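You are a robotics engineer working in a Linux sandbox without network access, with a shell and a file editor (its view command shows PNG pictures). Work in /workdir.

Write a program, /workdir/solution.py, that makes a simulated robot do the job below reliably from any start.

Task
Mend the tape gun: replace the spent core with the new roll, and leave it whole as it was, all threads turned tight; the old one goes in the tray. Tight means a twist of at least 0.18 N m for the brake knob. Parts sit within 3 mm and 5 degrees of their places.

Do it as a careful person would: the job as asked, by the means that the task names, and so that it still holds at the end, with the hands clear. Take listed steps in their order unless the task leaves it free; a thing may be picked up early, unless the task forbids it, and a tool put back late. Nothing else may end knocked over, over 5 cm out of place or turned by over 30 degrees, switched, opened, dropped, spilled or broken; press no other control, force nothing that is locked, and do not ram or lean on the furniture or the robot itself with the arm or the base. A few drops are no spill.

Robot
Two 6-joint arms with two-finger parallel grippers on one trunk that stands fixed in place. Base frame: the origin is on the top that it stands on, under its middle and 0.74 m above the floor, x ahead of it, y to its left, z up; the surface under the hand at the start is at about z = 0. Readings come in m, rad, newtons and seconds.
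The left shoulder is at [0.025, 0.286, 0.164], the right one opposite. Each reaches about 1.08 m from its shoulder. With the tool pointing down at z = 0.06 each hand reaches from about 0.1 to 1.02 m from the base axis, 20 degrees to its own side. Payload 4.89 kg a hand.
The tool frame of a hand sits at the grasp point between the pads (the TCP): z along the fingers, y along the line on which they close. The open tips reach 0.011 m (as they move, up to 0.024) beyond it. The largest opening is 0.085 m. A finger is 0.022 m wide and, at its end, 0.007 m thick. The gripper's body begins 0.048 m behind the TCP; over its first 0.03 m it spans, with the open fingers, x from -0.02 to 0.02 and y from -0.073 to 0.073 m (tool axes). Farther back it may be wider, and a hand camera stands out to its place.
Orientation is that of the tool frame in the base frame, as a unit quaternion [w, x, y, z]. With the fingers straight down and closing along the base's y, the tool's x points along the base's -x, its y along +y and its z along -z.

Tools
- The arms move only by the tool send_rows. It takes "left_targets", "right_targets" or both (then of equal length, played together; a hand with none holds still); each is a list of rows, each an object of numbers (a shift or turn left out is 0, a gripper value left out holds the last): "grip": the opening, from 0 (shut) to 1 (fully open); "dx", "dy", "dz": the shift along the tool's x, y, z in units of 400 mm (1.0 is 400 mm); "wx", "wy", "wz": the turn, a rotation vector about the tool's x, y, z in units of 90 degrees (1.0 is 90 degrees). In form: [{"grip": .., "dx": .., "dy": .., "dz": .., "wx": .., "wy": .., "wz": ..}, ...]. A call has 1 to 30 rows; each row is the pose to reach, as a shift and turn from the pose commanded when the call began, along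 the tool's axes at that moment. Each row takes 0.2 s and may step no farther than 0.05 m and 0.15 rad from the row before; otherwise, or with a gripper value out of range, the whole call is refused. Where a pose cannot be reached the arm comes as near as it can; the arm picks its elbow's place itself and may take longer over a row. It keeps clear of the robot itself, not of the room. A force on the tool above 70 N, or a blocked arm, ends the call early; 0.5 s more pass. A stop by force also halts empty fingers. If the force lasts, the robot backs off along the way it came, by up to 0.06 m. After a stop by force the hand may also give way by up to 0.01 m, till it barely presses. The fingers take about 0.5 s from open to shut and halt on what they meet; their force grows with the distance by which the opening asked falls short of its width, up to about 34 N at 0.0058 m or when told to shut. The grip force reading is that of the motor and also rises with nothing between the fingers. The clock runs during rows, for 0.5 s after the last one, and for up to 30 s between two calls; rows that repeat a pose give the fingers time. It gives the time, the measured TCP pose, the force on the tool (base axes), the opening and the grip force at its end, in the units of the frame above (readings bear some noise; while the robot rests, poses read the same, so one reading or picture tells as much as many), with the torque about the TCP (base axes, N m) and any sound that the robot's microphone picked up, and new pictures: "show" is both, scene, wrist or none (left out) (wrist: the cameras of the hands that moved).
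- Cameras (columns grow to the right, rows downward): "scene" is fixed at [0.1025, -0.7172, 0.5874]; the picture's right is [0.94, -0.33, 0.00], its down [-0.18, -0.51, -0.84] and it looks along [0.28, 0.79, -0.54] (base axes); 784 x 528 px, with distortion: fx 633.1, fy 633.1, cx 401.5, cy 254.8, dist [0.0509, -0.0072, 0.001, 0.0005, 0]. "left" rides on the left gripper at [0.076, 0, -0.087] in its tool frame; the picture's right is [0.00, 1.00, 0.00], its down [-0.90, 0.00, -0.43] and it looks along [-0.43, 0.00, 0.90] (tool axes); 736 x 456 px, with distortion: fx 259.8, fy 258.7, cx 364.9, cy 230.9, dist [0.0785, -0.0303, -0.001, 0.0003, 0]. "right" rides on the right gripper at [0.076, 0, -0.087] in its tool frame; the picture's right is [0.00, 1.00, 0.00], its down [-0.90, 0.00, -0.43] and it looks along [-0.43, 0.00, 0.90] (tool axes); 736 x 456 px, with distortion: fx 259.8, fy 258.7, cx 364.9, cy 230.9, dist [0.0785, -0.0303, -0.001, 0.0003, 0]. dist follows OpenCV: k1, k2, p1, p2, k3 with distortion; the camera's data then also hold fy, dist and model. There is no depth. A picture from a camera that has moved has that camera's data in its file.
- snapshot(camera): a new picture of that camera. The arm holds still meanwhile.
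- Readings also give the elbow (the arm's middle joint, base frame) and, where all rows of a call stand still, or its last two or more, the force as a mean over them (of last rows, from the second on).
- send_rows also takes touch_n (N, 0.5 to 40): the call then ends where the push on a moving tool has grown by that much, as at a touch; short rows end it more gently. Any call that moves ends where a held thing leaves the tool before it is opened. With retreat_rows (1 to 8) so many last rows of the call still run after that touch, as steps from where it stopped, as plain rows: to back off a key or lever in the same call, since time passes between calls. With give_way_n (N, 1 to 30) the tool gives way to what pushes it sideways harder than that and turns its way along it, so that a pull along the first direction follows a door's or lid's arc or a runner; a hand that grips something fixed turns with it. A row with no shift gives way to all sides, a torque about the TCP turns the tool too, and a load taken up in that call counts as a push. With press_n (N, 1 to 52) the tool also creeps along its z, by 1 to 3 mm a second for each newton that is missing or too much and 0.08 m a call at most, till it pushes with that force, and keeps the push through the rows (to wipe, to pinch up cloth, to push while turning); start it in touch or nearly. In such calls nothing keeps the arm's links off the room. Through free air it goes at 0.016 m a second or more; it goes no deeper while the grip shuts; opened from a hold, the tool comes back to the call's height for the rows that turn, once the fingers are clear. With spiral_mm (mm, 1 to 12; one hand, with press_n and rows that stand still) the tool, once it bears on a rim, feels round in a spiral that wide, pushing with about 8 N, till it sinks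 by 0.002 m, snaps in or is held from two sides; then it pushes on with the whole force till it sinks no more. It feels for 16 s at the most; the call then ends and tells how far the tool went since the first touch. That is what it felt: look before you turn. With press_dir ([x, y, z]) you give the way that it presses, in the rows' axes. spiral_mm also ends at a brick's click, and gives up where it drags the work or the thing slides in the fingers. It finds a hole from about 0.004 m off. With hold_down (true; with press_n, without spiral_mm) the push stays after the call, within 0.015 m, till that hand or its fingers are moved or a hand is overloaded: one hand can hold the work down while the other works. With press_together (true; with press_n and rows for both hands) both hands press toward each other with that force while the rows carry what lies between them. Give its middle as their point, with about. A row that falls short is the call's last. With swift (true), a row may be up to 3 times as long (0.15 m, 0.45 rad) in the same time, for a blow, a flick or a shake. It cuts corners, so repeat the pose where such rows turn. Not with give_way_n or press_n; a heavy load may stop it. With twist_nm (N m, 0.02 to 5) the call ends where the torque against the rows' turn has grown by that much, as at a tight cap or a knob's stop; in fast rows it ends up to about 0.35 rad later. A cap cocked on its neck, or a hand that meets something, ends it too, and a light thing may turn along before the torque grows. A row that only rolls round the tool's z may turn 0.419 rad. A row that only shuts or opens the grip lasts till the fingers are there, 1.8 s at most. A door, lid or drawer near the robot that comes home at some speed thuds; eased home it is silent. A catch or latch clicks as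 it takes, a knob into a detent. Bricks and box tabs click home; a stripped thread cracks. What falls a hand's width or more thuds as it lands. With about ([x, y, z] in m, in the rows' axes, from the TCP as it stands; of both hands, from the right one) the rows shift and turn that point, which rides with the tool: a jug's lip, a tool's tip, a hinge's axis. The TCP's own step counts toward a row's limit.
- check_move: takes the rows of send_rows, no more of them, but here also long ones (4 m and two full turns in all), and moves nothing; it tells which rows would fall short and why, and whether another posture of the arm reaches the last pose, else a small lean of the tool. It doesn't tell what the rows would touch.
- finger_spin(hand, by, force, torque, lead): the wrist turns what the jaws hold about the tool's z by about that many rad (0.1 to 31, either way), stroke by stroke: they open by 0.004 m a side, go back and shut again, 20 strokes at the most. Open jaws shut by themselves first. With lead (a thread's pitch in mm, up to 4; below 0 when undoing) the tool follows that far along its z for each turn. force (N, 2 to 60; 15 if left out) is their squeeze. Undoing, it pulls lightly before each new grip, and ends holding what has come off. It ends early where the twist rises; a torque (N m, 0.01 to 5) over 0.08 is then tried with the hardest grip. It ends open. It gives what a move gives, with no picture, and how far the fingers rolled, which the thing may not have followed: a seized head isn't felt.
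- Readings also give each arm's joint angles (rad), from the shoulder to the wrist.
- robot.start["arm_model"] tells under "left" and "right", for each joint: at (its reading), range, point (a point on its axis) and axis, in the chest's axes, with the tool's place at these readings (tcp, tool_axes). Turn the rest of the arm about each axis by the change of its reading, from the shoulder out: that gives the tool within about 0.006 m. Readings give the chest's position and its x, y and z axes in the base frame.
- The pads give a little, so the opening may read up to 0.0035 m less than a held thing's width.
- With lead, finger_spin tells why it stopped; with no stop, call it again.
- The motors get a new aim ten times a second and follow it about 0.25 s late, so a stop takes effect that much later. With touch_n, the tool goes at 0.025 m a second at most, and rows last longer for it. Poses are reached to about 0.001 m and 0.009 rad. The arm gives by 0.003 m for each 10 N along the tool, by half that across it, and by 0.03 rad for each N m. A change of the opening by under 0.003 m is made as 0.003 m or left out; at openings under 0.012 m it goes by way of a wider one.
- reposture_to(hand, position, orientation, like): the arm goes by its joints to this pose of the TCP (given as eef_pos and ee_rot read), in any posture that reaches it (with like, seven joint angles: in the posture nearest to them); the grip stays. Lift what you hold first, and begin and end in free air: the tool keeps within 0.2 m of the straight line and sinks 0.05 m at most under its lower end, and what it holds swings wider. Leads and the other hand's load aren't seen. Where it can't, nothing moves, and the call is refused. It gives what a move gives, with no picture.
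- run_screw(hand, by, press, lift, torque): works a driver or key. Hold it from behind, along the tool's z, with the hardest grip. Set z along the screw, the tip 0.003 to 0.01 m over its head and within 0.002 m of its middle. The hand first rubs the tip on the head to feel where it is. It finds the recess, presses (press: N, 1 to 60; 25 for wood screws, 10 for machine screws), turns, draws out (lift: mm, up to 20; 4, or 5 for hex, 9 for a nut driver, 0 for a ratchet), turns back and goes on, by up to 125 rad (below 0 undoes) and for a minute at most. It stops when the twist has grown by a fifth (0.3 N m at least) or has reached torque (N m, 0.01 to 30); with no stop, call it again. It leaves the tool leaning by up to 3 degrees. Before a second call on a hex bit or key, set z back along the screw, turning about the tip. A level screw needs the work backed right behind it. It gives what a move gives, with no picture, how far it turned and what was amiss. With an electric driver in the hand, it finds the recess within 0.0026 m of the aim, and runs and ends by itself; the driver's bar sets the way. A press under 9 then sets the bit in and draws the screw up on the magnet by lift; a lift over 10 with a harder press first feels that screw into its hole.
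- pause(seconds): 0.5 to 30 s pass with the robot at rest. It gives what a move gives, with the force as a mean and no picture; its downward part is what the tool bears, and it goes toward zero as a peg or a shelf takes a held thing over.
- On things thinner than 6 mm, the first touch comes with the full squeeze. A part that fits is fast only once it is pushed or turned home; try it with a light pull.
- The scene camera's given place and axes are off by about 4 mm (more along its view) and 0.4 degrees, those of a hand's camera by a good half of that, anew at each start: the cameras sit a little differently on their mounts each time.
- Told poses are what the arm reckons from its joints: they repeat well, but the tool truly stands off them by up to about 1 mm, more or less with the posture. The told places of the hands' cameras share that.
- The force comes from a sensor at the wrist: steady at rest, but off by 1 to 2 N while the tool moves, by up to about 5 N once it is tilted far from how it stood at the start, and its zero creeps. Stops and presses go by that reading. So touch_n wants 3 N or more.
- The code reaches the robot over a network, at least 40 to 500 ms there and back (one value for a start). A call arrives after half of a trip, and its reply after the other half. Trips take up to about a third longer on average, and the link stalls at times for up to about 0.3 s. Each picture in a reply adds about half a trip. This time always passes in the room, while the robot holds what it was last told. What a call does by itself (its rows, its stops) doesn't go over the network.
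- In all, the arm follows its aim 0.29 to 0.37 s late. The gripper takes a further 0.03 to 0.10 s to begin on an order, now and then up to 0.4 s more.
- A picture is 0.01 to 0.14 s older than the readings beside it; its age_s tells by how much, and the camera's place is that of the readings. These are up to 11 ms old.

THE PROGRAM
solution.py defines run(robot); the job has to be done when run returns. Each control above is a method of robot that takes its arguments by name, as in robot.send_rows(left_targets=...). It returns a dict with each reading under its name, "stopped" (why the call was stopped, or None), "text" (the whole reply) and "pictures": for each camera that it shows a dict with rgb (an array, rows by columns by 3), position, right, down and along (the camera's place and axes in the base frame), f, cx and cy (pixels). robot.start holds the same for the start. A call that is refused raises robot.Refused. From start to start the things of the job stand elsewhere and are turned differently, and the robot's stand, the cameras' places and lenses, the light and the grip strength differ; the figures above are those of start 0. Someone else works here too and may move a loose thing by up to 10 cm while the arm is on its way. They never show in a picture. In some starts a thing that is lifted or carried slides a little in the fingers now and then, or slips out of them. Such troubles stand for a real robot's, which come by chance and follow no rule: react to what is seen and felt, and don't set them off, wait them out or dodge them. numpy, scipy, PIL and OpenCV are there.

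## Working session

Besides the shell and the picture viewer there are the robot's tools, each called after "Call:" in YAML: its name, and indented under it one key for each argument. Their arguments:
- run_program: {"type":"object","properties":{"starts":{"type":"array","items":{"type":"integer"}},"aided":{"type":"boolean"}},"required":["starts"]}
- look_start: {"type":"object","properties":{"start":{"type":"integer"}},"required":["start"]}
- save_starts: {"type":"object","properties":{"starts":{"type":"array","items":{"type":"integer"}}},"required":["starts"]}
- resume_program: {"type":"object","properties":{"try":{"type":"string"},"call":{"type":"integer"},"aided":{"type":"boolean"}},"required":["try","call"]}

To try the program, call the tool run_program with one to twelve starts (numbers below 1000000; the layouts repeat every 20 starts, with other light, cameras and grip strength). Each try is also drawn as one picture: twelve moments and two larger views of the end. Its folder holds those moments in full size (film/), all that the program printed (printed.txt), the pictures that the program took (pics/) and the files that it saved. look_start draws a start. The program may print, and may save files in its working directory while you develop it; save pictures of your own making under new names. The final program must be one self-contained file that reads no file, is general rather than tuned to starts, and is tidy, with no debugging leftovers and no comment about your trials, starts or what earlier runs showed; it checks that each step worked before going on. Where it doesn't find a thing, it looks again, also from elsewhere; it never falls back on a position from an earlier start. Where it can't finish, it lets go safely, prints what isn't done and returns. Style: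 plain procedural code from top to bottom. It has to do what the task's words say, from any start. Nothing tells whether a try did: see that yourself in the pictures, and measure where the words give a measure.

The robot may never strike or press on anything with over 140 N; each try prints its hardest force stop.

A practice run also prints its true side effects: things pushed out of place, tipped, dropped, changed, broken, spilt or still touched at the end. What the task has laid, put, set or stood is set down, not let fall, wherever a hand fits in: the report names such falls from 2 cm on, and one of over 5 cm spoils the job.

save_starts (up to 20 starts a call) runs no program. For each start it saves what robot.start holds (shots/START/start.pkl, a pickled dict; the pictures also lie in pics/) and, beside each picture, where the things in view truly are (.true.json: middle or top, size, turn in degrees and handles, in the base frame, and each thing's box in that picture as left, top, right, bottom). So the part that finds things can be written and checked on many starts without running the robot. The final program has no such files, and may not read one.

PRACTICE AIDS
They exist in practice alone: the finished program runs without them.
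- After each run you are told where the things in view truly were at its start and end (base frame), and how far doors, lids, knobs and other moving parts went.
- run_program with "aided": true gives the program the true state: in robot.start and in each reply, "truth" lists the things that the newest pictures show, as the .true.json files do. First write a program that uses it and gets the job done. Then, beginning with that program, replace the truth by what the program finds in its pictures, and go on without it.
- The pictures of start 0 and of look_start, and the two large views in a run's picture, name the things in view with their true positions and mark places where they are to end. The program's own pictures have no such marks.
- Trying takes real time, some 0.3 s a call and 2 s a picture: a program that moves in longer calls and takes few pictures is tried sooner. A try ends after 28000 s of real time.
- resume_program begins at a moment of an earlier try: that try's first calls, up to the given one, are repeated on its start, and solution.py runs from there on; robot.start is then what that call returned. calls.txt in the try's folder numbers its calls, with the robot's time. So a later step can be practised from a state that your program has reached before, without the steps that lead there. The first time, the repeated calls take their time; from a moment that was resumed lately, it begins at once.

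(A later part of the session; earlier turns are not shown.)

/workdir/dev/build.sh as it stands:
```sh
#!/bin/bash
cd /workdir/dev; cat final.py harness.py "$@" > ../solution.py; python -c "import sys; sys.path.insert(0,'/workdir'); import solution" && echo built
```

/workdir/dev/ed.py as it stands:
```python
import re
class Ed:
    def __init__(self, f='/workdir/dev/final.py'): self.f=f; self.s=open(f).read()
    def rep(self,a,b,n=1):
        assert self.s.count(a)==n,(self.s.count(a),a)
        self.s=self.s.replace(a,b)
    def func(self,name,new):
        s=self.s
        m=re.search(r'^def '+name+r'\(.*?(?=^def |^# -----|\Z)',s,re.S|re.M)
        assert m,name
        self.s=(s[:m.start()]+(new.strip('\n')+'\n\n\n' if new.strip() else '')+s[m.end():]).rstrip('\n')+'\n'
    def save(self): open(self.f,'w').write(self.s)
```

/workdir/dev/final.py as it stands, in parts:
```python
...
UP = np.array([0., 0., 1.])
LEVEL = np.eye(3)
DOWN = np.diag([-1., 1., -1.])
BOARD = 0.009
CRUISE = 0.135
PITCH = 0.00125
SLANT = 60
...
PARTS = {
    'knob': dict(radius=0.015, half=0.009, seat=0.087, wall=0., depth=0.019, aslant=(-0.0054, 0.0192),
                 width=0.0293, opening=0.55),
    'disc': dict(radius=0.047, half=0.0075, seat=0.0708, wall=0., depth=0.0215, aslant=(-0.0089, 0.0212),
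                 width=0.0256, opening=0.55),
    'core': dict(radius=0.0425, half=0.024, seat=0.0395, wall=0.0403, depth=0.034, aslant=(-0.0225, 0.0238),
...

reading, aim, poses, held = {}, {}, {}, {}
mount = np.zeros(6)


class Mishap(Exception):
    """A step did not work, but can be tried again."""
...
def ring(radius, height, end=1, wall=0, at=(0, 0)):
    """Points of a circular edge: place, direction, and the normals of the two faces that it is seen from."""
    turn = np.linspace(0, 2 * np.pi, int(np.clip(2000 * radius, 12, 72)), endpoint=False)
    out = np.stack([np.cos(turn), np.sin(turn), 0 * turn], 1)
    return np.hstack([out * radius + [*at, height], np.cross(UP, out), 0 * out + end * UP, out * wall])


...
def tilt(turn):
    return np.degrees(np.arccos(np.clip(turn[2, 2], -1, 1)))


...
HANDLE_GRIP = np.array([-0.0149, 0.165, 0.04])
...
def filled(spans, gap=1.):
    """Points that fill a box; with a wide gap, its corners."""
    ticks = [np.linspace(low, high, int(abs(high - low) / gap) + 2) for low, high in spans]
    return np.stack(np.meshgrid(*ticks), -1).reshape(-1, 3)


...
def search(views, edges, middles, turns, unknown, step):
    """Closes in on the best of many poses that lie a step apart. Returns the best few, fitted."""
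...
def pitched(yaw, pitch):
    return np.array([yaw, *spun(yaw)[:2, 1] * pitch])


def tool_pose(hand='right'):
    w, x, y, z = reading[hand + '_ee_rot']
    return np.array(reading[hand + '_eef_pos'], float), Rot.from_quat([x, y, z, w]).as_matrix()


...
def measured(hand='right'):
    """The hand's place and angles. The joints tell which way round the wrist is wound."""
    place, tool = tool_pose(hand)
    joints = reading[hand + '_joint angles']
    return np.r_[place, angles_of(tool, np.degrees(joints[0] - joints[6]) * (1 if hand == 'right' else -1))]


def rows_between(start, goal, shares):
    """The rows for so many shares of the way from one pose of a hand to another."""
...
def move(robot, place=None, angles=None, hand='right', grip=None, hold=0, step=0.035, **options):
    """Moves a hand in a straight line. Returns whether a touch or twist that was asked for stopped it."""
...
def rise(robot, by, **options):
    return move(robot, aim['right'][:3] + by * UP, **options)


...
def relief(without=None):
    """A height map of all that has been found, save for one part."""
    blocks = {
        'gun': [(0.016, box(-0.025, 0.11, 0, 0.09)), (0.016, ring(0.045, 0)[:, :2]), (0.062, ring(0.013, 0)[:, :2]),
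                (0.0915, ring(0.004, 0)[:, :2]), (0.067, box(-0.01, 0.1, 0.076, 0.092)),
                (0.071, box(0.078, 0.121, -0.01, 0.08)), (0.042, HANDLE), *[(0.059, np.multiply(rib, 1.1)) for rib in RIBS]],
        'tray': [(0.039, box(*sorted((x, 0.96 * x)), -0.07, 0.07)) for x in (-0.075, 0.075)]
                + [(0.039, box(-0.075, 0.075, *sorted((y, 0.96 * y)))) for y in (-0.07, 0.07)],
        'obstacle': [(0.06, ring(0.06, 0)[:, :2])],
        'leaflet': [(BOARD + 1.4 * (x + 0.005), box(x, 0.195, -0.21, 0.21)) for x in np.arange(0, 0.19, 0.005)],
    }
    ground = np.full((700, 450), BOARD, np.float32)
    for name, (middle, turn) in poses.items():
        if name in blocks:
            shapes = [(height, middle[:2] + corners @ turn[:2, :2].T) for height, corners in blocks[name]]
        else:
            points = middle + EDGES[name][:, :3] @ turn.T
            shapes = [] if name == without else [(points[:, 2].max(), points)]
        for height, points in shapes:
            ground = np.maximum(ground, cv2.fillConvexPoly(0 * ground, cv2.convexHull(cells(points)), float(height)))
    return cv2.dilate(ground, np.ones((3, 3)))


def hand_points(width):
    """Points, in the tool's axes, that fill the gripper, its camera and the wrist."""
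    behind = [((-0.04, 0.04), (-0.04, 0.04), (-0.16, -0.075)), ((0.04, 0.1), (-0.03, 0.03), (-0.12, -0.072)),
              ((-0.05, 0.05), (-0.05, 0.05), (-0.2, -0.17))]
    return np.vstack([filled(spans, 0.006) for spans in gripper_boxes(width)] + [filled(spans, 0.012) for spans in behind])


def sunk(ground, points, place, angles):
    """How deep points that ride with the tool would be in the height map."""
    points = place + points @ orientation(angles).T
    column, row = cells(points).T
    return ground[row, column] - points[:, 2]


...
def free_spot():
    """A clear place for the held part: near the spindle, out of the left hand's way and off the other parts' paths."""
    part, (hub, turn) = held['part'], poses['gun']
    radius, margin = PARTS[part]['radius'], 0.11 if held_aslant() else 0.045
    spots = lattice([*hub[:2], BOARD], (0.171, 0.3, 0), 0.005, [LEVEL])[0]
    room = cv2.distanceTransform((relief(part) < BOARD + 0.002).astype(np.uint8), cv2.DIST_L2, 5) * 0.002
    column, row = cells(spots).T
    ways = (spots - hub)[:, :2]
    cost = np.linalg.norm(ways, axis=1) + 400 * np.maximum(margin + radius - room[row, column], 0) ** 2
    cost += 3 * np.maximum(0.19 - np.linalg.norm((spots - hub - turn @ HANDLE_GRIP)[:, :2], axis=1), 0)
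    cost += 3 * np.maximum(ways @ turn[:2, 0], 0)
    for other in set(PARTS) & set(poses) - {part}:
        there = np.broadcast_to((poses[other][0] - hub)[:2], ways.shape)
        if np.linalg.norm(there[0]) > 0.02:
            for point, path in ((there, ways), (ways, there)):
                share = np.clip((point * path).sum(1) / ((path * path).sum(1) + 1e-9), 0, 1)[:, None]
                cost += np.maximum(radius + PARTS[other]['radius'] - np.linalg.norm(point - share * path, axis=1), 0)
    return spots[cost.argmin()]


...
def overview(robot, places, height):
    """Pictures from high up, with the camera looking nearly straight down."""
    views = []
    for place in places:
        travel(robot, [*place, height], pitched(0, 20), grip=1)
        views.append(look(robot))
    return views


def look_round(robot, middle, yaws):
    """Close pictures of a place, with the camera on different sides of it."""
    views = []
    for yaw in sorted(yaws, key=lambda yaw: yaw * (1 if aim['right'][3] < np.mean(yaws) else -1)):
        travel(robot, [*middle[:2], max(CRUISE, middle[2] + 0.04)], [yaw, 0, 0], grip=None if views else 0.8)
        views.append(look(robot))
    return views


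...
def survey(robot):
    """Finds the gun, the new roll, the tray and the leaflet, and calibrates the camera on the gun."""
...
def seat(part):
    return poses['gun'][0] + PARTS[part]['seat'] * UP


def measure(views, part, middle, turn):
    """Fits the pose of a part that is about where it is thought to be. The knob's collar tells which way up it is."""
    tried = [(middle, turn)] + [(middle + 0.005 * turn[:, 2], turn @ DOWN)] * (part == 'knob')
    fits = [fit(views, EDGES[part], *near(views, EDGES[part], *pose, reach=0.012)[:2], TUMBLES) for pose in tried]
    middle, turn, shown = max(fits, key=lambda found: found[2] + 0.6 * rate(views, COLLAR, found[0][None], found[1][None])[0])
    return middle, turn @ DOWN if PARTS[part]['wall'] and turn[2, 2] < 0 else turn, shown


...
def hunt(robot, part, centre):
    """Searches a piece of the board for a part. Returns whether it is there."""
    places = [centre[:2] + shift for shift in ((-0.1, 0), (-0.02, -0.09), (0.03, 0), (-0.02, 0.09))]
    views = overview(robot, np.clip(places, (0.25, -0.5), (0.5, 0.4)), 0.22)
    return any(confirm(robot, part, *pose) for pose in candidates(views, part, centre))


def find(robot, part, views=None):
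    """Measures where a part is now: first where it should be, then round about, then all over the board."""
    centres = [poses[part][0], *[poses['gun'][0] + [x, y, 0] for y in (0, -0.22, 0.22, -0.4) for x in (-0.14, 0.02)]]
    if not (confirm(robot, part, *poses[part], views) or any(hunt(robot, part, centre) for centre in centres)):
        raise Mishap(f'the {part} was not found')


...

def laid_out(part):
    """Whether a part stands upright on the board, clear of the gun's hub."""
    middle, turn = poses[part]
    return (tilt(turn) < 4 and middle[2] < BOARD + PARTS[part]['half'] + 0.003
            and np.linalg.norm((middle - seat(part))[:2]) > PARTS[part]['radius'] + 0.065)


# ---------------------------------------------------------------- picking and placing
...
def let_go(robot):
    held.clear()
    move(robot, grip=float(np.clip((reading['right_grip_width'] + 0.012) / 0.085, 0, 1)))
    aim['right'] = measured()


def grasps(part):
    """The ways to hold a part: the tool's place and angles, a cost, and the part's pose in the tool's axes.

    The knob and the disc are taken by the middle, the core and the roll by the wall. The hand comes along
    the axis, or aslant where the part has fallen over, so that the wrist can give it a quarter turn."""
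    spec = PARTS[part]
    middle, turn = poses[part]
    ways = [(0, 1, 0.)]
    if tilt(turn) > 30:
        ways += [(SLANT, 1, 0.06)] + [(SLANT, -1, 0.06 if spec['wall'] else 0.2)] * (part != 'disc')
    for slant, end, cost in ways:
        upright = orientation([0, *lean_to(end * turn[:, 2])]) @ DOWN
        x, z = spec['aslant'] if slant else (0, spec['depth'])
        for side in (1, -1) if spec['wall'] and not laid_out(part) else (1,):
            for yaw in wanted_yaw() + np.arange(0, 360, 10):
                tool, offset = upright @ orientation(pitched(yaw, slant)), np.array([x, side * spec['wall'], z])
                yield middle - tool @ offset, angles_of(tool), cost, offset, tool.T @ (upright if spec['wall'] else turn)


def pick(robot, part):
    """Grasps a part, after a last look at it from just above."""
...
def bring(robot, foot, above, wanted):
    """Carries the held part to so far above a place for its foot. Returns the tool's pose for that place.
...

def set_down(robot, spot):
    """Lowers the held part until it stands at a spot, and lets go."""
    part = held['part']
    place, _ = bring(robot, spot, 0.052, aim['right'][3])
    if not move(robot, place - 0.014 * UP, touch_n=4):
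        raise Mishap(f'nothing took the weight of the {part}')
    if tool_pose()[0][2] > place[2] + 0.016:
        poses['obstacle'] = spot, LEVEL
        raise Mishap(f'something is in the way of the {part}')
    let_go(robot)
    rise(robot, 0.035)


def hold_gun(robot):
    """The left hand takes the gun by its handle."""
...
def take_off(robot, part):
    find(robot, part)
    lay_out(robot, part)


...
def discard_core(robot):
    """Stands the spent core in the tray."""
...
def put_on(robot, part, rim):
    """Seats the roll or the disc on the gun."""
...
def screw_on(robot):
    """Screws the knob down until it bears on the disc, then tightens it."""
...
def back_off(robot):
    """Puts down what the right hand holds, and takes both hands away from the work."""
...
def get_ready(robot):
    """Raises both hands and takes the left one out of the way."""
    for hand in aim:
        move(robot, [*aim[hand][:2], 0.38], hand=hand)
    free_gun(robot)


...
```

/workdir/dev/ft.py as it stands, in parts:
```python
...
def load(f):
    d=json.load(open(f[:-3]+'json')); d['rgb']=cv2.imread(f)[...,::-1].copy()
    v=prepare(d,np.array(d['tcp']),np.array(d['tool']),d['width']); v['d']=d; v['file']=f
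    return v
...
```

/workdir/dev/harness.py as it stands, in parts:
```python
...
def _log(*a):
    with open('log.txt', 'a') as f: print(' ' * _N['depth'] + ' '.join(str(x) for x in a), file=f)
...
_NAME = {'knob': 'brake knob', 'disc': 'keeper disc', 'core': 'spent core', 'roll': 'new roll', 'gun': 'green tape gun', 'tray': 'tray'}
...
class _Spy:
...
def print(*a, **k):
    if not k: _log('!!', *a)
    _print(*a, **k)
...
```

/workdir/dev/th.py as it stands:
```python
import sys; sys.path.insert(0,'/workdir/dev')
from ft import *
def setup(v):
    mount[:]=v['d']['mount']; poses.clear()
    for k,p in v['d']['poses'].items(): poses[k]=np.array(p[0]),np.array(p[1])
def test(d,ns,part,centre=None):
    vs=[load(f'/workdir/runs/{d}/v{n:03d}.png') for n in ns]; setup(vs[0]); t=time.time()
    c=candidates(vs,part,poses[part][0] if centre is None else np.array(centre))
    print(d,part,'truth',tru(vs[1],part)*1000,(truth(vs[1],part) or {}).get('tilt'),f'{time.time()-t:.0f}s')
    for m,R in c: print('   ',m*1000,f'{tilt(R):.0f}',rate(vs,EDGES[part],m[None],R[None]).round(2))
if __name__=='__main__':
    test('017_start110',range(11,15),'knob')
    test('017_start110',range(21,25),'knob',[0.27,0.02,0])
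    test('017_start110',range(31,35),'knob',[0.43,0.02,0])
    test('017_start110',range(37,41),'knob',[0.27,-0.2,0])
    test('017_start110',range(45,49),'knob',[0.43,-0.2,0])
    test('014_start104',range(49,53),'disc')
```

View /workdir/runs/019_start216/film.png

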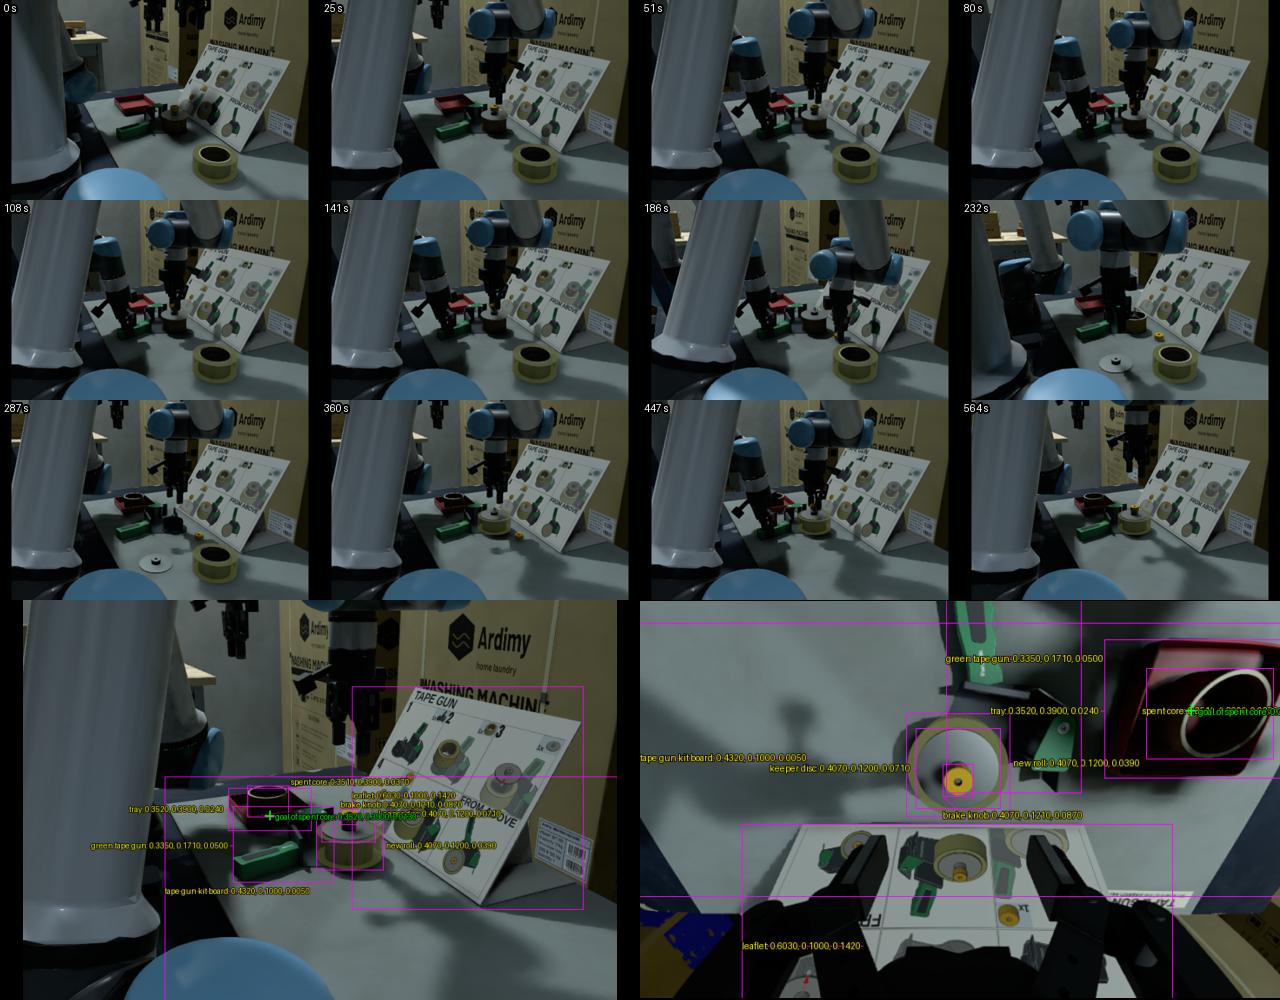

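```bash
cd /workdir/dev; cat > x4.py <<'E'

import re
def _scan(robot, tag, combos):
    for z, ang in combos:
        out = []
        for y in (-0.55, -0.5, -0.45, -0.4, -0.35, -0.3, -0.25, -0.2, 0.1, 0.15, 0.2, 0.25, 0.3, 0.35, 0.4, 0.45):
            start = aim['right']; rows = []
            xs = 0.42 - 0.01 * np.arange(26)
            for share in (0.25, 0.5, 0.75):
                rows += rows_between(start, np.r_[0.44, y, z, ang], [share])
            for x in xs: rows += rows_between(start, np.r_[x, y, z, ang], [1])
            t = robot.check_move(right_targets=rows)['text']
            m = re.search(r'\(row (\d+): ([^;]*)', t)
            out.append(f"{(xs[max(int(m.group(1)) - 4, 0)] * 100):.0f}{'B' if 'body' in m.group(2) else 'O' if 'other' in m.group(2) else 'S' if 'itself' in m.group(2) else '?'}" if m else ' --')
            if m and out[-1][-1] == '?' and ang[0] == 0 and z == 0.22: _log('    ', y, t[:300])
        _log(tag, f'z{z:.3f} {ang[0]:4.0f}', ' '.join(out))
def _x(robot):
    reading.update(robot.start); aim.update(left=measured('left'), right=measured('right'))
    get_ready(robot)
    move(robot, [0.42, 0, 0.25], [40, 0, 0])
    _log('              -55 -50 -45 -40 -35 -30 -25 -20  10  15  20  25  30  35  40  45')
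    C = [(0.035, [80, 0, 0]), (0.07, [80, 0, 0]), (0.135, [0, 0, 0]), (0.135, [80, 0, 0]), (0.165, [80, 0, 0]), (0.22, pitched(0, 20)), (0.22, [0, 0, 0]), (0.35, pitched(0, 20))]
    _scan(robot, 'A', C)
    move(robot, [0.42, 0.68, 0.46], [0, 0, 0], 'left')
    _scan(robot, 'B', C[2:])
def run(robot):
    try: _x(robot)
    except Exception: _log(traceback.format_exc())
E
./build.sh x4.py
```

```text
built
```

Call:
run_program:
  starts: [213]
  aided: true

```text
start 213: the program ran to its end; ended at 63 s after 231 calls; force stops 0; side effects: none; picture: runs/021_start213/film.png
truly, at the start (base frame, m): new roll middle [0.369, -0.239, 0.033], turned 74.0 degrees; keeper disc middle [0.407, -0.08, 0.071], turned 80.0 degrees; brake knob middle [0.407, -0.08, 0.087], turned 80.0 degrees; spent core middle [0.407, -0.08, 0.04], turned 80.0 degrees; reload scrap top [0.352, 0.19, 0.013], turned -90.0 degrees; leaflet middle [0.603, -0.1, 0.142], turned -90.0 degrees; tray middle [0.352, 0.19, 0.024], turned -90.0 degrees; green tape gun middle [0.335, -0.029, 0.05], turned 80.0 degrees; tape gun kit board middle [0.432, -0.1, 0.005], turned -90.0 degrees
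truly, at the end (base frame, m): new roll middle [0.369, -0.239, 0.033], turned 74.0 degrees; keeper disc middle [0.407, -0.08, 0.071], turned 80.0 degrees; brake knob middle [0.407, -0.08, 0.087], turned 80.0 degrees; spent core middle [0.407, -0.08, 0.04], turned 80.0 degrees; reload scrap top [0.352, 0.19, 0.013], turned -90.0 degrees; green tape gun middle [0.335, -0.029, 0.05], turned 80.0 degrees; leaflet middle [0.603, -0.1, 0.142], turned -90.0 degrees; tape gun kit board middle [0.432, -0.1, 0.005], turned -90.0 degrees; tray middle [0.352, 0.19, 0.024], turned -90.0 degrees
```

```bash
cd /workdir; cat runs/021_start213/log.txt
```

```text
              -55 -50 -45 -40 -35 -30 -25 -20  10  15  20  25  30  35  40  45
A z0.035   80 26B 28B 29B 30B 29B 26B 23B  --  --  -- 18O 25O 30O 31O 31O 42?
A z0.070   80 21B 24B 25B 26B 25B 22B 17B  --  --  -- 21O 28O 31O 32O 30O 42?
A z0.135    0 22B 24B 25B 24B 24B 22B  --  --  --  -- 23O 31O 33O 33O 30O 42?
A z0.135   80 18B 23B 24B 26B 25B 23B 17B  --  --  -- 21O 29O 32O 32O 30O 42?
A z0.165   80 17? 23B 23B 25B 24B 22B  --  --  --  -- 20O 30O 31O 32O 42? 42?
     0.35 right hand would fall short: row 4, 5, 6, 7, 21, 22, 23, 24, 25, 26, 27, 28, 29 (row 4: joint 3 at its end (1 is at the shoulder); short by 0.024 m and 0.052 rad; no clear posture reaches the last pose from here)
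     0.4 right hand would fall short: row 4, 5, 6, 7, 8, 9, 10, 11, 12, 13, 14, 15, 16, 17, 18, 21, 22, 23, 24, 25, 26, 27, 28, 29 (row 4: joint 3 at its end (1 is at the shoulder); short by 0.076 m and 0.14 rad; no clear posture reaches the last pose from here)
     0.45 right hand would fall short: row 3, 4, 5, 6, 7, 8, 9, 10, 11, 12, 13, 14, 15, 16, 17, 18, 19, 20, 21, 22, 23, 24, 25, 26, 27, 28, 29 (row 3: joint 3 at its end (1 is at the shoulder); short by 0.011 m and 0.017 rad; no clear posture reaches the last pose from here)
A z0.220    0  --  -- 17B 19B 18B  --  --  --  --  -- 21O 25O 25O 42? 42? 42?
     0.4 right hand would fall short: row 4, 5, 6, 7, 8, 9, 21, 22, 23, 24, 25, 26, 27, 28, 29 (row 4: joint 3 at its end (1 is at the shoulder); short by 0.029 m and 0.052 rad; no clear posture reaches the last pose from here)
     0.45 right hand would fall short: row 4, 5, 6, 7, 8, 9, 10, 11, 12, 13, 14, 15, 16, 17, 18, 19, 20, 21, 22, 23, 24, 25, 26, 27, 28, 29 (row 4: joint 3 at its end (1 is at the shoulder); short by 0.084 m and 0.14 rad; no clear posture reaches the last pose from here)
A z0.220    0 18B 23B 23B 23B 20B  --  --  --  -- 21O 22O 27O 28O 26O 42? 42?
A z0.350    0  --  --  --  --  --  --  --  --  -- 21O 23O 22O 42? 42? 42? 42?
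B z0.135    0 22B 24B 25B 24B 24B 22B  --  --  --  -- 23O 30O 34O 34O 31O 42?
B z0.135   80 18B 23B 24B 26B 25B 23B 17B  --  --  -- 21O 29O 32O 32O 29O 42?
B z0.165   80 17? 23B 23B 25B 24B 22B  --  --  --  -- 19O 30O 32O 32O 42? 42?
     0.35 right hand would fall short: row 4, 5, 6, 7, 20, 21, 22, 23, 24, 25, 26, 27, 28, 29 (row 4: joint 3 at its end (1 is at the shoulder); short by 0.024 m and 0.052 rad; no clear posture reaches the last pose from here)
     0.4 right hand would fall short: row 4, 5, 6, 7, 8, 9, 10, 11, 12, 13, 14, 15, 16, 17, 18, 21, 22, 23, 24, 25, 26, 27, 28, 29 (row 4: joint 3 at its end (1 is at the shoulder); short by 0.076 m and 0.14 rad; no clear posture reaches the last pose from here)
     0.45 right hand would fall short: row 3, 4, 5, 6, 7, 8, 9, 10, 11, 12, 13, 14, 15, 16, 17, 18, 19, 20, 21, 22, 23, 24, 25, 26, 27, 28, 29 (row 3: joint 3 at its end (1 is at the shoulder); short by 0.011 m and 0.017 rad; no clear posture reaches the last pose from here)
B z0.220    0  --  -- 17B 19B 18B  --  --  --  --  -- 21O 25O 26O 42? 42? 42?
     0.4 right hand would fall short: row 4, 5, 6, 7, 8, 9, 17, 18, 19, 20, 21, 22, 23, 24, 25, 26, 27, 28, 29 (row 4: joint 3 at its end (1 is at the shoulder); short by 0.029 m and 0.052 rad; no clear posture reaches the last pose from here)
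     0.45 right hand would fall short: row 4, 5, 6, 7, 8, 9, 10, 11, 12, 13, 14, 15, 16, 17, 18, 19, 20, 21, 22, 23, 24, 25, 26, 27, 28, 29 (row 4: joint 3 at its end (1 is at the shoulder); short by 0.084 m and 0.14 rad; no clear posture reaches the last pose from here)
B z0.220    0 18B 23B 23B 23B 20B  --  --  --  --  -- 22O 26O 30O 29O 42? 42?
B z0.350    0  --  --  --  --  --  --  --  --  --  -- 18O 25O 42? 42? 42? 42?
```

```bash
cd /workdir/runs; python - <<'E'
import glob,json,numpy as np,os
for d in sorted(glob.glob('0*_start*')):
    fs=sorted(glob.glob(d+'/v*.json'))
    last={}
    L=open(d+'/log.txt').read() if os.path.exists(d+'/log.txt') else ''
    if 'no longer' in L or 'hunt' in L:
        import re
        ev=re.findall(r'!! (Trying.*)',L)
        print(d,ev[:6])
        for m in re.finditer(r'= measure\((\w+)\) \[(.*?)\] h\S+ t(\S+) q(\S+)|(> hunt\(\w+\))|(!! Trying.*)',L):
            if m.group(1):
                p=np.array([float(x) for x in m.group(2).split()])
                if float(m.group(4))>0.5:
                    if m.group(1) in last and last[m.group(1)][1] and np.linalg.norm(p-last[m.group(1)][0])>8: print('    ',m.group(1),last[m.group(1)][0],'->',p,'t',m.group(3))
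                    last[m.group(1)]=[p,False]
            else:
                for k in last:
                    if k in m.group(0): last[k][1]=True
E
```

```text
014_start104 ['Trying to take the disc off: the disc slipped out of the fingers.', 'Trying to put the disc back: the disc slipped out of the fingers.']
     disc [408.6  21.   70.8] -> [378.3 -41.1  44.9] t 46.4
014_start105 ['Trying to take the knob off: the knob does not come off.', 'Trying to put the spent core in the tray: the core slipped out of the fingers.', 'Trying to put the new roll on: the roll is no longer where it was.', 'Trying to screw the knob back tight: the knob slipped out of the fingers.']
     roll [ 413.  -159.5   33. ] -> [ 404.8 -106.8   33. ] t 0.0
     knob [ 291.5 -150.4   18. ] -> [ 321.1 -112.8   18. ] t 0.0
014_start108 ['Trying to put the new roll on: the roll slipped out of the fingers.']
     roll [ 251.7 -235.2   33. ] -> [ 274.4 -207.4   33. ] t 0.0
014_start109 ['Trying to put the disc back: the disc slipped out of the fingers.']
017_start110 []
018_start110 []
     core [ 238.1 -188.4   32.4] -> [ 249.9 -242.1   50.4] t 89.5
019_start215 ['Trying to put the new roll on: the roll is no longer where it was.', 'Trying to put the new roll on: the roll slipped out of the fingers.']
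     roll [286.3 -75.1  33. ] -> [ 254.8 -141.7   33. ] t 0.3
019_start219 ['Trying to take the disc off: the disc slipped out of the fingers.']
     disc [408.4 -28.9  71.7] -> [ 414.2 -238.3   17.6] t 2.0
```

```bash
cd /workdir/runs; for d in 0*_start*; do if [ -f $d/log.txt ]; then r=$(grep -E "search\(\) roll" $d/log.txt | head -1 | cut -c1-60); m=$(grep -E "measure\(roll\)" $d/log.txt | head -1| cut -c1-70); [ -n "$m" ] && echo "$d $r | $m"; fi; done; grep -B12 -A60 "no longer" 019_start215/log.txt | cut -c1-200
```

```text
012_start100  = search() roll [258.3 -267.7 33.0] h-0.0 t0.0 q0.90 TRUE [ |   = measure(roll) [256.8 -266.9 33.0] h-0.0 t0.0 q0.92 TRUE [256 -267 
012_start101  = search() roll [396.4 -340.7 33.0] h-0.0 t0.0 q0.80 TRUE [ |   = measure(roll) [398.3 -336.6 33.0] h0.0 t0.0 q0.93 TRUE [399 -337 3
014_start102  = search() roll [307.7 -192.7 33.0] h-0.0 t0.0 q0.88 TRUE [ |   = measure(roll) [307.1 -195.9 33.0] h0.0 t0.0 q0.90 TRUE [307 -195 3
014_start103  = search() roll [283.4 -262.4 33.0] h0.0 t0.0 q0.76 TRUE [2 |   = measure(roll) [282.7 -262.1 33.0] h0.0 t0.0 q0.82 TRUE [283 -262 3
014_start104  = search() roll [420.3 -301.3 33.0] h0.0 t0.0 q0.72 TRUE [4 |   = measure(roll) [419.3 -304.5 33.0] h0.0 t0.0 q0.83 TRUE [419 -304 3
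014_start105  = search() roll [411.2 -157.1 33.0] h0.0 t0.0 q0.79 TRUE [4 |   = measure(roll) [413.0 -159.5 33.0] h0.0 t0.0 q0.84 TRUE [412 -159 3
014_start106  = search() roll [389.6 -264.1 33.0] h0.0 t0.0 q0.78 TRUE [3 |   = measure(roll) [391.3 -269.2 33.0] h-0.0 t0.0 q0.91 TRUE [391 -269 
014_start107  = search() roll [247.0 -130.9 33.0] h0.0 t0.0 q0.89 TRUE [2 |   = measure(roll) [247.3 -129.2 33.0] h0.0 t0.0 q0.89 TRUE [247 -129 3
014_start108  = search() roll [252.0 -235.3 33.0] h0.0 t0.0 q0.83 TRUE [2 |   = measure(roll) [251.7 -235.2 33.0] h-0.0 t0.0 q0.85 TRUE [251 -235 
014_start109  = search() roll [263.9 -260.0 33.0] h0.0 t0.0 q0.77 TRUE [2 |   = measure(roll) [259.4 -257.3 33.0] h-0.0 t0.0 q0.82 TRUE [259 -257 
014_start110  = search() roll [406.5 -297.5 33.0] h0.0 t0.0 q0.81 TRUE [4 |   = measure(roll) [407.1 -300.2 33.0] h0.0 t0.0 q0.89 TRUE [407 -300 3
014_start111  = search() roll [288.3 -218.6 33.0] h-0.0 t0.0 q0.74 TRUE [ |   = measure(roll) [288.1 -224.1 33.0] h0.0 t0.0 q0.89 TRUE [289 -224 3
019_start212  = search() roll [262.6 -47.2 33.0] h-0.0 t0.0 q0.84   |   = measure(roll) [263.8 -47.0 33.0] h-0.0 t0.4 q0.87  
019_start214  = search() roll [299.6 -190.6 33.0] h0.0 t0.0 q0.88   |   = measure(roll) [301.9 -187.3 32.8] h0.0 t0.5 q0.90  
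019_start215  = search() roll [286.8 -75.3 33.0] h-0.0 t0.0 q0.80   |   = measure(roll) [286.3 -75.1 33.0] h-0.0 t0.4 q0.84  
019_start216  = search() roll [388.3 -142.4 33.0] h-0.0 t0.0 q0.64   |   = measure(roll) [389.2 -146.7 32.6] h-0.0 t0.8 q0.84  
019_start217  = search() roll [282.5 -326.7 33.0] h0.0 t0.0 q0.81   |   = measure(roll) [285.5 -322.2 31.9] h0.0 t0.2 q0.86  
019_start218  = search() roll [372.8 -278.0 33.0] h0.0 t0.0 q0.85   |   = measure(roll) [371.7 -281.0 32.6] h-0.0 t0.7 q0.90  
019_start219  = search() roll [270.5 -323.2 33.0] h0.0 t0.0 q0.83   |   = measure(roll) [270.8 -325.2 33.0] h0.0 t0.4 q0.87  
 . #174 snap v028
 = search() gun with knob [409.3 72.4 0.0] h81.0 t0.0 q0.33  
 = search() gun with disc [407.9 72.3 -0.0] h81.2 t0.0 q0.38  
 = search() gun with core [408.2 73.1 0.0] h81.5 t0.0 q0.35  
 = search() gun bare [408.5 72.7 -0.0] h81.0 t0.0 q0.59  
 = stands_at(gun) True [408.5 72.7 -0.0] h81.0 t0.0 
 > pick(roll)
  = roomiest(roll) [333.7 -82.5 63.0] [81.0 -0.0 0.0] 0.0 
  . #176 310s r [333.3 -81.9 134.6] [80.8 0.2 0.1] F[-0.1 0.1 -0.2] T[-0.02 0.00 -0.05] w34.3  
  . #177 312s r [332.8 -82.4 97.6] [80.8 0.1 0.1] F[-0.3 0.0 0.3] T[0.03 -0.05 -0.01] w34.3  
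  . #178 snap v029
  = near() roll [288.9 -69.2 33.0] h0.0 t0.0 q0.01 
!! Trying to put the new roll on: the roll is no longer where it was.
> back_off()
 . #179 313s r [332.8 -82.4 97.6] [80.8 0.1 0.1] F[-0.1 0.1 0.2] T[0.00 -0.03 -0.02] w46.4  
 . #180 315s r [332.8 -82.7 220.2] [80.8 0.2 -0.0] F[0.0 0.0 0.0] T[0.00 -0.01 -0.06] w46.4  
> put_on(roll)
 > confirm(roll)
  . #181 317s r [286.0 -75.0 135.1] [80.3 -0.1 0.1] F[-0.2 0.2 0.2] T[0.00 -0.04 -0.03] w68.3  
  . #182 snap v030
  . #183 319s r [286.0 -75.1 135.0] [0.2 0.1 0.1] F[0.3 0.3 -0.1] T[-0.03 0.05 -0.04] w68.3  
  . #184 snap v031
  = near() roll [288.4 -69.0 33.0] h0.0 t0.0 q0.01 
  = measure(roll) [287.3 -69.1 33.7] h0.0 t1.2 q0.01  
 > hunt(roll)
  . #185 322s r [249.7 -75.1 220.0] [0.2 -0.0 20.0] F[-1.6 0.2 -1.1] T[-0.02 -0.15 -0.03] w85.3  
  . #186 snap v032
  . #187 324s r [266.4 -165.0 219.8] [0.2 -0.0 20.0] F[-1.4 0.6 -0.3] T[-0.06 -0.19 -0.01] w85.3  
  . #188 snap v033
  . #189 326s r [316.1 -74.4 219.9] [0.3 -0.2 20.0] F[-1.5 0.4 -0.8] T[-0.02 -0.17 -0.01] w85.3  
  . #190 snap v034
  . #191 328s r [265.7 15.0 219.8] [0.2 -0.2 20.0] F[-1.5 0.0 -0.6] T[0.02 -0.18 -0.03] w85.3  
  . #192 snap v035
  = search() roll [254.6 -141.7 32.5] h0.1 t0.3 q0.74  15.9cpu
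  = candidates(roll) [254.6 -141.7 32.5] h0.1 t0.3 16.1cpu
  > confirm(roll)
   . #193 347s r [254.9 -142.2 135.1] [0.2 -0.1 -0.2] F[-0.5 0.7 -0.4] T[-0.11 -0.05 -0.01] w68.3  
   . #194 snap v036
   . #195 350s r [255.0 -141.9 135.0] [80.5 0.2 -0.1] F[-0.1 0.4 -0.1] T[-0.06 0.00 -0.02] w68.3  
   . #196 snap v037
   = near() roll [254.9 -141.4 32.5] h0.1 t0.3 q0.81 
   = measure(roll) [254.8 -141.7 33.0] h0.1 t0.3 q0.82  
 > lay_out(roll)
 . #197 353s r [408.5 73.1 134.8] [80.4 -0.1 -0.1] F[-0.1 -0.2 -0.1] T[0.02 -0.03 -0.02] w68.3  
 . #198 snap v038
 . #199 356s r [408.6 72.9 134.8] [0.3 -0.2 -0.0] F[-0.6 -0.3 -0.2] T[0.04 -0.08 -0.04] w68.3  
 . #200 snap v039
 = search() gun with knob [409.1 72.1 0.0] h80.9 t0.0 q0.32  
 = search() gun with disc [409.2 72.3 0.0] h80.9 t0.0 q0.38  
 = search() gun with core [408.5 73.0 -0.0] h81.2 t0.0 q0.38  
 = search() gun bare [408.4 72.7 -0.0] h81.1 t0.0 q0.63  
 = stands_at(gun) True [408.4 72.7 -0.0] h81.1 t0.0 
 > pick(roll)
  = roomiest(roll) [302.2 -149.1 63.0] [81.1 -0.0 0.0] 0.0 
  . #202 360s r [302.4 -148.4 135.0] [81.4 -0.2 0.0] F[-0.1 0.4 -0.3] T[-0.06 -0.01 -0.03] w34.3  
  . #203 362s r [302.6 -149.5 97.9] [81.2 -0.2 0.0] F[-0.1 -0.1 0.0] T[0.02 0.00 -0.02] w34.3  
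  . #204 snap v040
  = near() roll [254.4 -141.6 33.0] h-0.0 t0.0 q0.80 
  . #205 363s r [302.6 -149.5 97.9] [81.2 -0.2 0.0] F[0.0 0.0 0.1] T[0.00 0.01 -0.03] w34.3  
  . #206 365s r [301.9 -148.5 98.0] [81.2 -0.2 0.0] F[-0.2 0.0 0.0] T[-0.01 -0.02 -0.05] w34.3  
  . #207 367s r [302.5 -148.6 63.3] [81.2 -0.2 0.0] F[0.0 0.3 0.0] T[-0.04 0.01 -0.04] w34.3 {'touch_n': 5} 
  . #208 368s r [302.4 -148.6 63.2] [81.4 -0.1 0.1] F[0.2 0.1 -0.3] T[0.07 -0.16 -0.02] w20.5  
 > slip_on(roll)
  = roomiest(roll) [453.8 57.1 69.8] [71.1 0.0 -0.0] 0 
  . #210 371s r [301.9 -148.7 157.8] [81.2 -0.0 -0.2] F[-0.3 0.1 -0.2] T[-0.03 -0.03 -0.05] w0.0  stopped in row 7 (right hand): the held thing left the tool; the commanded pose is now the measured on
!! Trying to put the new roll on: the roll slipped out of the fingers.
> back_off()
 . #211 372s r [302.0 -148.6 157.9] [81.2 -0.1 0.1] F[-0.5 0.2 -0.4] T[-0.04 -0.06 -0.06] w11.9  
 . #212 373s r [301.8 -148.9 220.6] [81.2 -0.0 -0.2] F[-0.5 0.0 -0.4] T[-0.01 -0.06 -0.05] w11.9  
> put_on(roll)
 > confirm(roll)
  . #213 375s r [254.4 -141.4 180.5] [80.2 -0.2 0.0] F[-0.2 0.1 -0.3] T[0.00 -0.02 -0.03] w68.3  
  . #214 376s r [254.3 -141.5 167.7] [80.2 0.1 -0.3] F[-0.1 -0.3 -0.2] T[0.03 0.00 -0.02] w68.3  
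```

```bash
cd /workdir/dev; cp final.py final_v2.py; python - <<'E'
from ed import *
e=Ed()
e.rep("""reading, aim, poses, held = {}, {}, {}, {}
""","""reading, aim, poses, held = {}, {}, {}, {}
shunned = []
""")
e.rep("""        'obstacle': [(0.06, ring(0.06, 0)[:, :2])],
""","")
e.func('travel','''
def nearest_x(y):
    """How near the raised right hand can come to the robot without meeting one of its shoulders."""
    return np.interp(y, [-0.35, -0.2, 0.1, 0.27], [0.275, 0.18, 0.18, 0.355])


def cramped(part, middles):
    """By how much a part on the board is too near the robot to be taken from straight above."""
    return np.maximum(nearest_x(middles[..., 1]) + 0.045 - PARTS[part]['wall'] - middles[..., 0], 0)


def viewpoint(x, y, z):
    """The nearest place where the right arm is neither against a shoulder nor at full stretch."""
    x = max(x, nearest_x(y))
    return np.array([x, min(y, SHOULDER[1] + np.sqrt(max((0.85 - 0.6 * z) ** 2 - (x - SHOULDER[0]) ** 2, 0))), z])


def travel(robot, place, angles, grip=None):
    """Goes up, across and down to a place, just clear of what lies between and round the robot's shoulders."""
    stops = [aim['right'], np.r_[place, angles]]
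    path = np.linspace(*stops, 60)
    inside = nearest_x(path[:, 1]) - path[:, 0]
    if inside.max() > max(inside[0], inside[-1], 0) + 0.002:
        stops.insert(1, path[inside.argmax()] + inside.max() * np.eye(6)[0])
    points = hand_points(reading['right_grip_width'] if grip is None else 0.085 * grip)
    if held:
        spec = PARTS[held['part']]
        body = filled([(-spec['radius'], spec['radius'])] * 2 + [(-spec['half'], spec['half'])], 0.005)
        points = np.vstack([points, held['middle'] + body[np.hypot(*body.T[:2]) <= spec['radius']] @ held['turn'].T])
    ground = relief(held.get('part'))
    height = 0.012 + max(sunk(ground, points, between[:3] * [1, 1, 0], between[3:]).max()
                         for leg in zip(stops, stops[1:]) for between in np.linspace(*leg, 40))
    height = height if held else max(height, CRUISE)
    if stops[0][2] < height - 0.002:
        move(robot, [*stops[0][:2], height], step=0.015 if held else 0.035)
    for stop in stops[1:]:
        move(robot, [*stop[:2], max(height, stop[2])], stop[3:], grip=grip, hold=1)
    if place[2] < height:
        move(robot, place, hold=1)
''')
e.rep("BOARD = 0.009\n","SHOULDER = (0.025, -0.286)\nBOARD = 0.009\n")
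e.rep("""    cost += 3 * np.maximum(0.19 - np.linalg.norm((spots - hub - turn @ HANDLE_GRIP)[:, :2], axis=1), 0)
    cost += 3 * np.maximum(ways @ turn[:2, 0], 0)
""","""    cost += 3 * np.maximum(ways @ turn[:2, 0], 0) + 30 * cramped(part, spots - [0.01, 0, 0])
    for place, gap in [(hub + turn @ HANDLE_GRIP, 0.19 if part == 'knob' else 0), *[(spot, 0.09) for spot in shunned]]:
        cost += 3 * np.maximum(gap - np.linalg.norm((spots - place)[:, :2], axis=1), 0)
""")
e.rep("travel(robot, [*place, height], pitched(0, 20), grip=1)","travel(robot, viewpoint(*place, height), pitched(0, 20), grip=1)")
e.rep("travel(robot, [*middle[:2], max(CRUISE, middle[2] + 0.04)], [yaw, 0, 0], grip=None if views else 0.8)",
      "travel(robot, viewpoint(*middle[:2], max(CRUISE, middle[2] + 0.04)), [yaw, 0, 0], grip=None if views else 0.8)")
e.rep("np.clip(places, (0.25, -0.5), (0.5, 0.4))","np.clip(places, (0.25, -0.5), 0.5)")
e.rep("""    tried = [(middle, turn)] + [(middle + 0.005 * turn[:, 2], turn @ DOWN)] * (part == 'knob')
""","""    tried = [(middle + shift * turn[:, 2], turn @ flip) for shift in (0, 0.005, -0.005)
             for flip in ((LEVEL, DOWN) if part == 'knob' else (LEVEL,))]
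""")
e.func('laid_out','''
def laid_out(part):
    """Whether a part stands upright on the board, clear of the gun's hub and handy to take."""
    middle, turn = poses[part]
    return (tilt(turn) < 4 and middle[2] < BOARD + PARTS[part]['half'] + 0.003 and not cramped(part, middle)
            and np.linalg.norm((middle - seat(part))[:2]) > PARTS[part]['radius'] + 0.065)
''')
e.rep("""    the axis, or aslant where the part has fallen over, so that the wrist can give it a quarter turn.\"\"\"""",
"""    the axis, or aslant where the part has fallen over, so that the wrist can give it a quarter turn.
    Near the robot it may lean a little.\"\"\"""")
e.rep("""    ways = [(0, 1, 0.)]
""","""    ways = [(0, 1, 0.)] + [(SLANT / 3, 1, 0.02)] * bool(cramped(part, middle))
""")
e.rep("""        x, z = spec['aslant'] if slant else (0, spec['depth'])
""","""        share = slant / SLANT
        x, z = share * np.array(spec['aslant']) + [0, (1 - share) * (spec['depth'] + 0.009 * share)]
""")
e.func('set_down','''
def set_down(robot, spot):
    """Lowers the held part until it stands at a spot, and lets go. A spot where that fails is shunned from then on."""
    part = held['part']
    shunned.append(spot)
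    place, _ = bring(robot, spot, 0.052, aim['right'][3])
    if not (move(robot, place + 0.008 * UP, touch_n=4) or move(robot, place - 0.014 * UP, step=0.002, touch_n=4)):
        raise Mishap(f'nothing took the weight of the {part}')
    if tool_pose()[0][2] > place[2] + 0.016:
        raise Mishap(f'something is in the way of the {part}')
    shunned.pop()
    let_go(robot)
    rise(robot, 0.035)
''')
e.save()
E
cat > tf.py <<'E'
from th import *
import glob
for d in sorted(glob.glob('/workdir/runs/01[49]_*')):
    f=d+'/v008.png'; v=load(f); setup(v); h=poses['gun'][0]; o=[]
    for p in ('knob','disc'):
        held.update(part=p,middle=np.zeros(3),turn=DOWN); s=free_spot(); poses[p]=s+PARTS[p]['half']*UP,LEVEL; o.append(s[:2]*1000); o.append(laid_out(p))
    print(d[-8:],h[:2]*1000,'roll',poses['roll'][0][:2]*1000,laid_out('roll'),*o)
vs=[load(f'/workdir/runs/019_start217/v{n:03d}.png') for n in (23,24)]; setup(vs[0]); t=time.time()
r=measure(vs,'core',*poses['core']); print(r[0]*1000,tilt(r[1]),r[2],time.time()-t)
E
python tf.py
```

```text
start102 [407.2  19. ] roll [ 307.7 -192.7] True [442.2 -86. ] True [247.2 -66. ] True
start103 [406.4  20. ] roll [ 283.4 -262.4] True [441.4 -85. ] True [261.4 -75. ] True
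start104 [407.4  19.6] roll [ 420.3 -301.3] True [447.4 -80.4] True [307.4 -85.4] True
start105 [407.9  19.7] roll [ 411.2 -157.1] True [ 292.9 -150.3] True [262.9 -60.3] True
start106 [407.3  19.6] roll [ 389.6 -264.1] True [447.3 -80.4] True [297.3 -80.4] True
start107 [407.3  19.8] roll [ 247.  -130.9] True [432.3 -85.2] True [ 387.3 -190.2] True
start108 [407.5 -30.2] roll [ 252.  -235.3] True [ 432.5 -135.2] True [ 402.5 -240.2] True
start109 [407.  -80.1] roll [ 263.9 -260. ] True [ 432.  -185.1] True [ 412.  -290.1] True
start110 [407.2  19.7] roll [ 406.5 -297.5] True [447.2 -80.3] True [302.2 -80.3] True
start111 [405.9  19.8] roll [ 288.3 -218.6] True [435.9 -85.2] True [265.9 -70.2] True
start212 [407.5 121.2] roll [262.6 -47.2] True [432.5  16.2] True [407.5 -88.8] True
start213 [406.5 -79.6] roll [ 368.2 -242.4] True [ 456.5 -164.6] True [ 236.5 -174.6] True
start214 [407.8 -30.1] roll [ 299.6 -190.6] True [ 432.8 -135.1] True [ 417.8 -285.1] True
start215 [407.2  70.8] roll [286.8 -75.3] True [432.2 -34.2] True [ 417.2 -154.2] True
start216 [406.4 119.4] roll [ 388.3 -142.4] True [446.4  19.4] True [296.4  19.4] True
start217 [406.6  18.4] roll [ 282.5 -326.7] True [446.6 -86.6] True [261.6 -76.6] True
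start218 [406.9 -80.8] roll [ 372.8 -278. ] True [ 446.9 -180.8] True [ 266.9 -170.8] True
start219 [407.3 -30.1] roll [ 270.5 -323.2] True [ 442.3 -135.1] True [ 262.3 -125.1] True
[351.6 285.3  37.5] 0.8162631695235599 0.8237392437724641 0.0830841064453125
```

```bash
cd /workdir/dev; cat > x5.py <<'E'

def _shove(robot, part, xy):
    """test only: carry a part to a cramped place with a leaning grasp"""
    global cramped, grasps
    find(robot, part)
    c, g = cramped, grasps
    cramped = lambda p, m: 1 if m.ndim == 1 else c(p, m)
    grasps = lambda p: [w for w in g(p) if w[2] > 0]
    try: pick(robot, part)
    finally: cramped, grasps = c, g
    set_down(robot, np.array([*xy, BOARD]))
    _log('## shoved', part, _TR.get(_NAME[part]))
def _x(robot):
    reading.update(robot.start); aim.update(left=measured('left'), right=measured('right'))
    get_ready(robot); survey(robot)
    take_off(robot, 'knob'); take_off(robot, 'disc'); discard_core(robot)
    for part, xy, fn in (('roll', (0.225, -0.37), lambda: put_on(robot, 'roll', 0.048)), ('disc', (0.22, -0.32), lambda: put_on(robot, 'disc', 0.029)), ('knob', (0.22, -0.3), lambda: screw_on(robot))):
        for f in (lambda: _shove(robot, part, xy), fn):
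            for i in range(3):
                try: f(); break
                except Mishap as m: print(m); back_off(robot)
    back_off(robot)
def run(robot):
    try: _x(_Spy(robot))
    except Exception: _log(traceback.format_exc())
E
./build.sh x5.py
```

```text
built
```

Call:
run_program:
  starts: [213]
  aided: true

```text
start 213: the program ran to its end; ended at 801 s after 524 calls; force stops 0; side effects: none; picture: runs/022_start213/film.png
truly, at the start (base frame, m): new roll middle [0.369, -0.239, 0.033], turned 74.0 degrees; keeper disc middle [0.407, -0.08, 0.071], turned 80.0 degrees; brake knob middle [0.407, -0.08, 0.087], turned 80.0 degrees; spent core middle [0.407, -0.08, 0.04], turned 80.0 degrees; reload scrap top [0.352, 0.19, 0.013], turned -90.0 degrees; leaflet middle [0.603, -0.1, 0.142], turned -90.0 degrees; tray middle [0.352, 0.19, 0.024], turned -90.0 degrees; green tape gun middle [0.335, -0.029, 0.05], turned 80.0 degrees; tape gun kit board middle [0.432, -0.1, 0.005], turned -90.0 degrees
truly, at the end (base frame, m): new roll middle [0.409, -0.074, 0.039], turned 75.0 degrees; keeper disc middle [0.409, -0.075, 0.071], turned 83.0 degrees; brake knob middle [0.409, -0.074, 0.087], turned -140.0 degrees; spent core middle [0.351, 0.189, 0.037], turned 81.0 degrees; reload scrap top [0.352, 0.19, 0.013], turned -90.0 degrees; green tape gun middle [0.334, -0.027, 0.05], turned 84.0 degrees; tape gun kit board middle [0.432, -0.1, 0.005], turned -90.0 degrees; leaflet middle [0.603, -0.1, 0.142], turned -90.0 degrees; tray middle [0.352, 0.19, 0.024], turned -90.0 degrees
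the knob slipped out of the fingers
```

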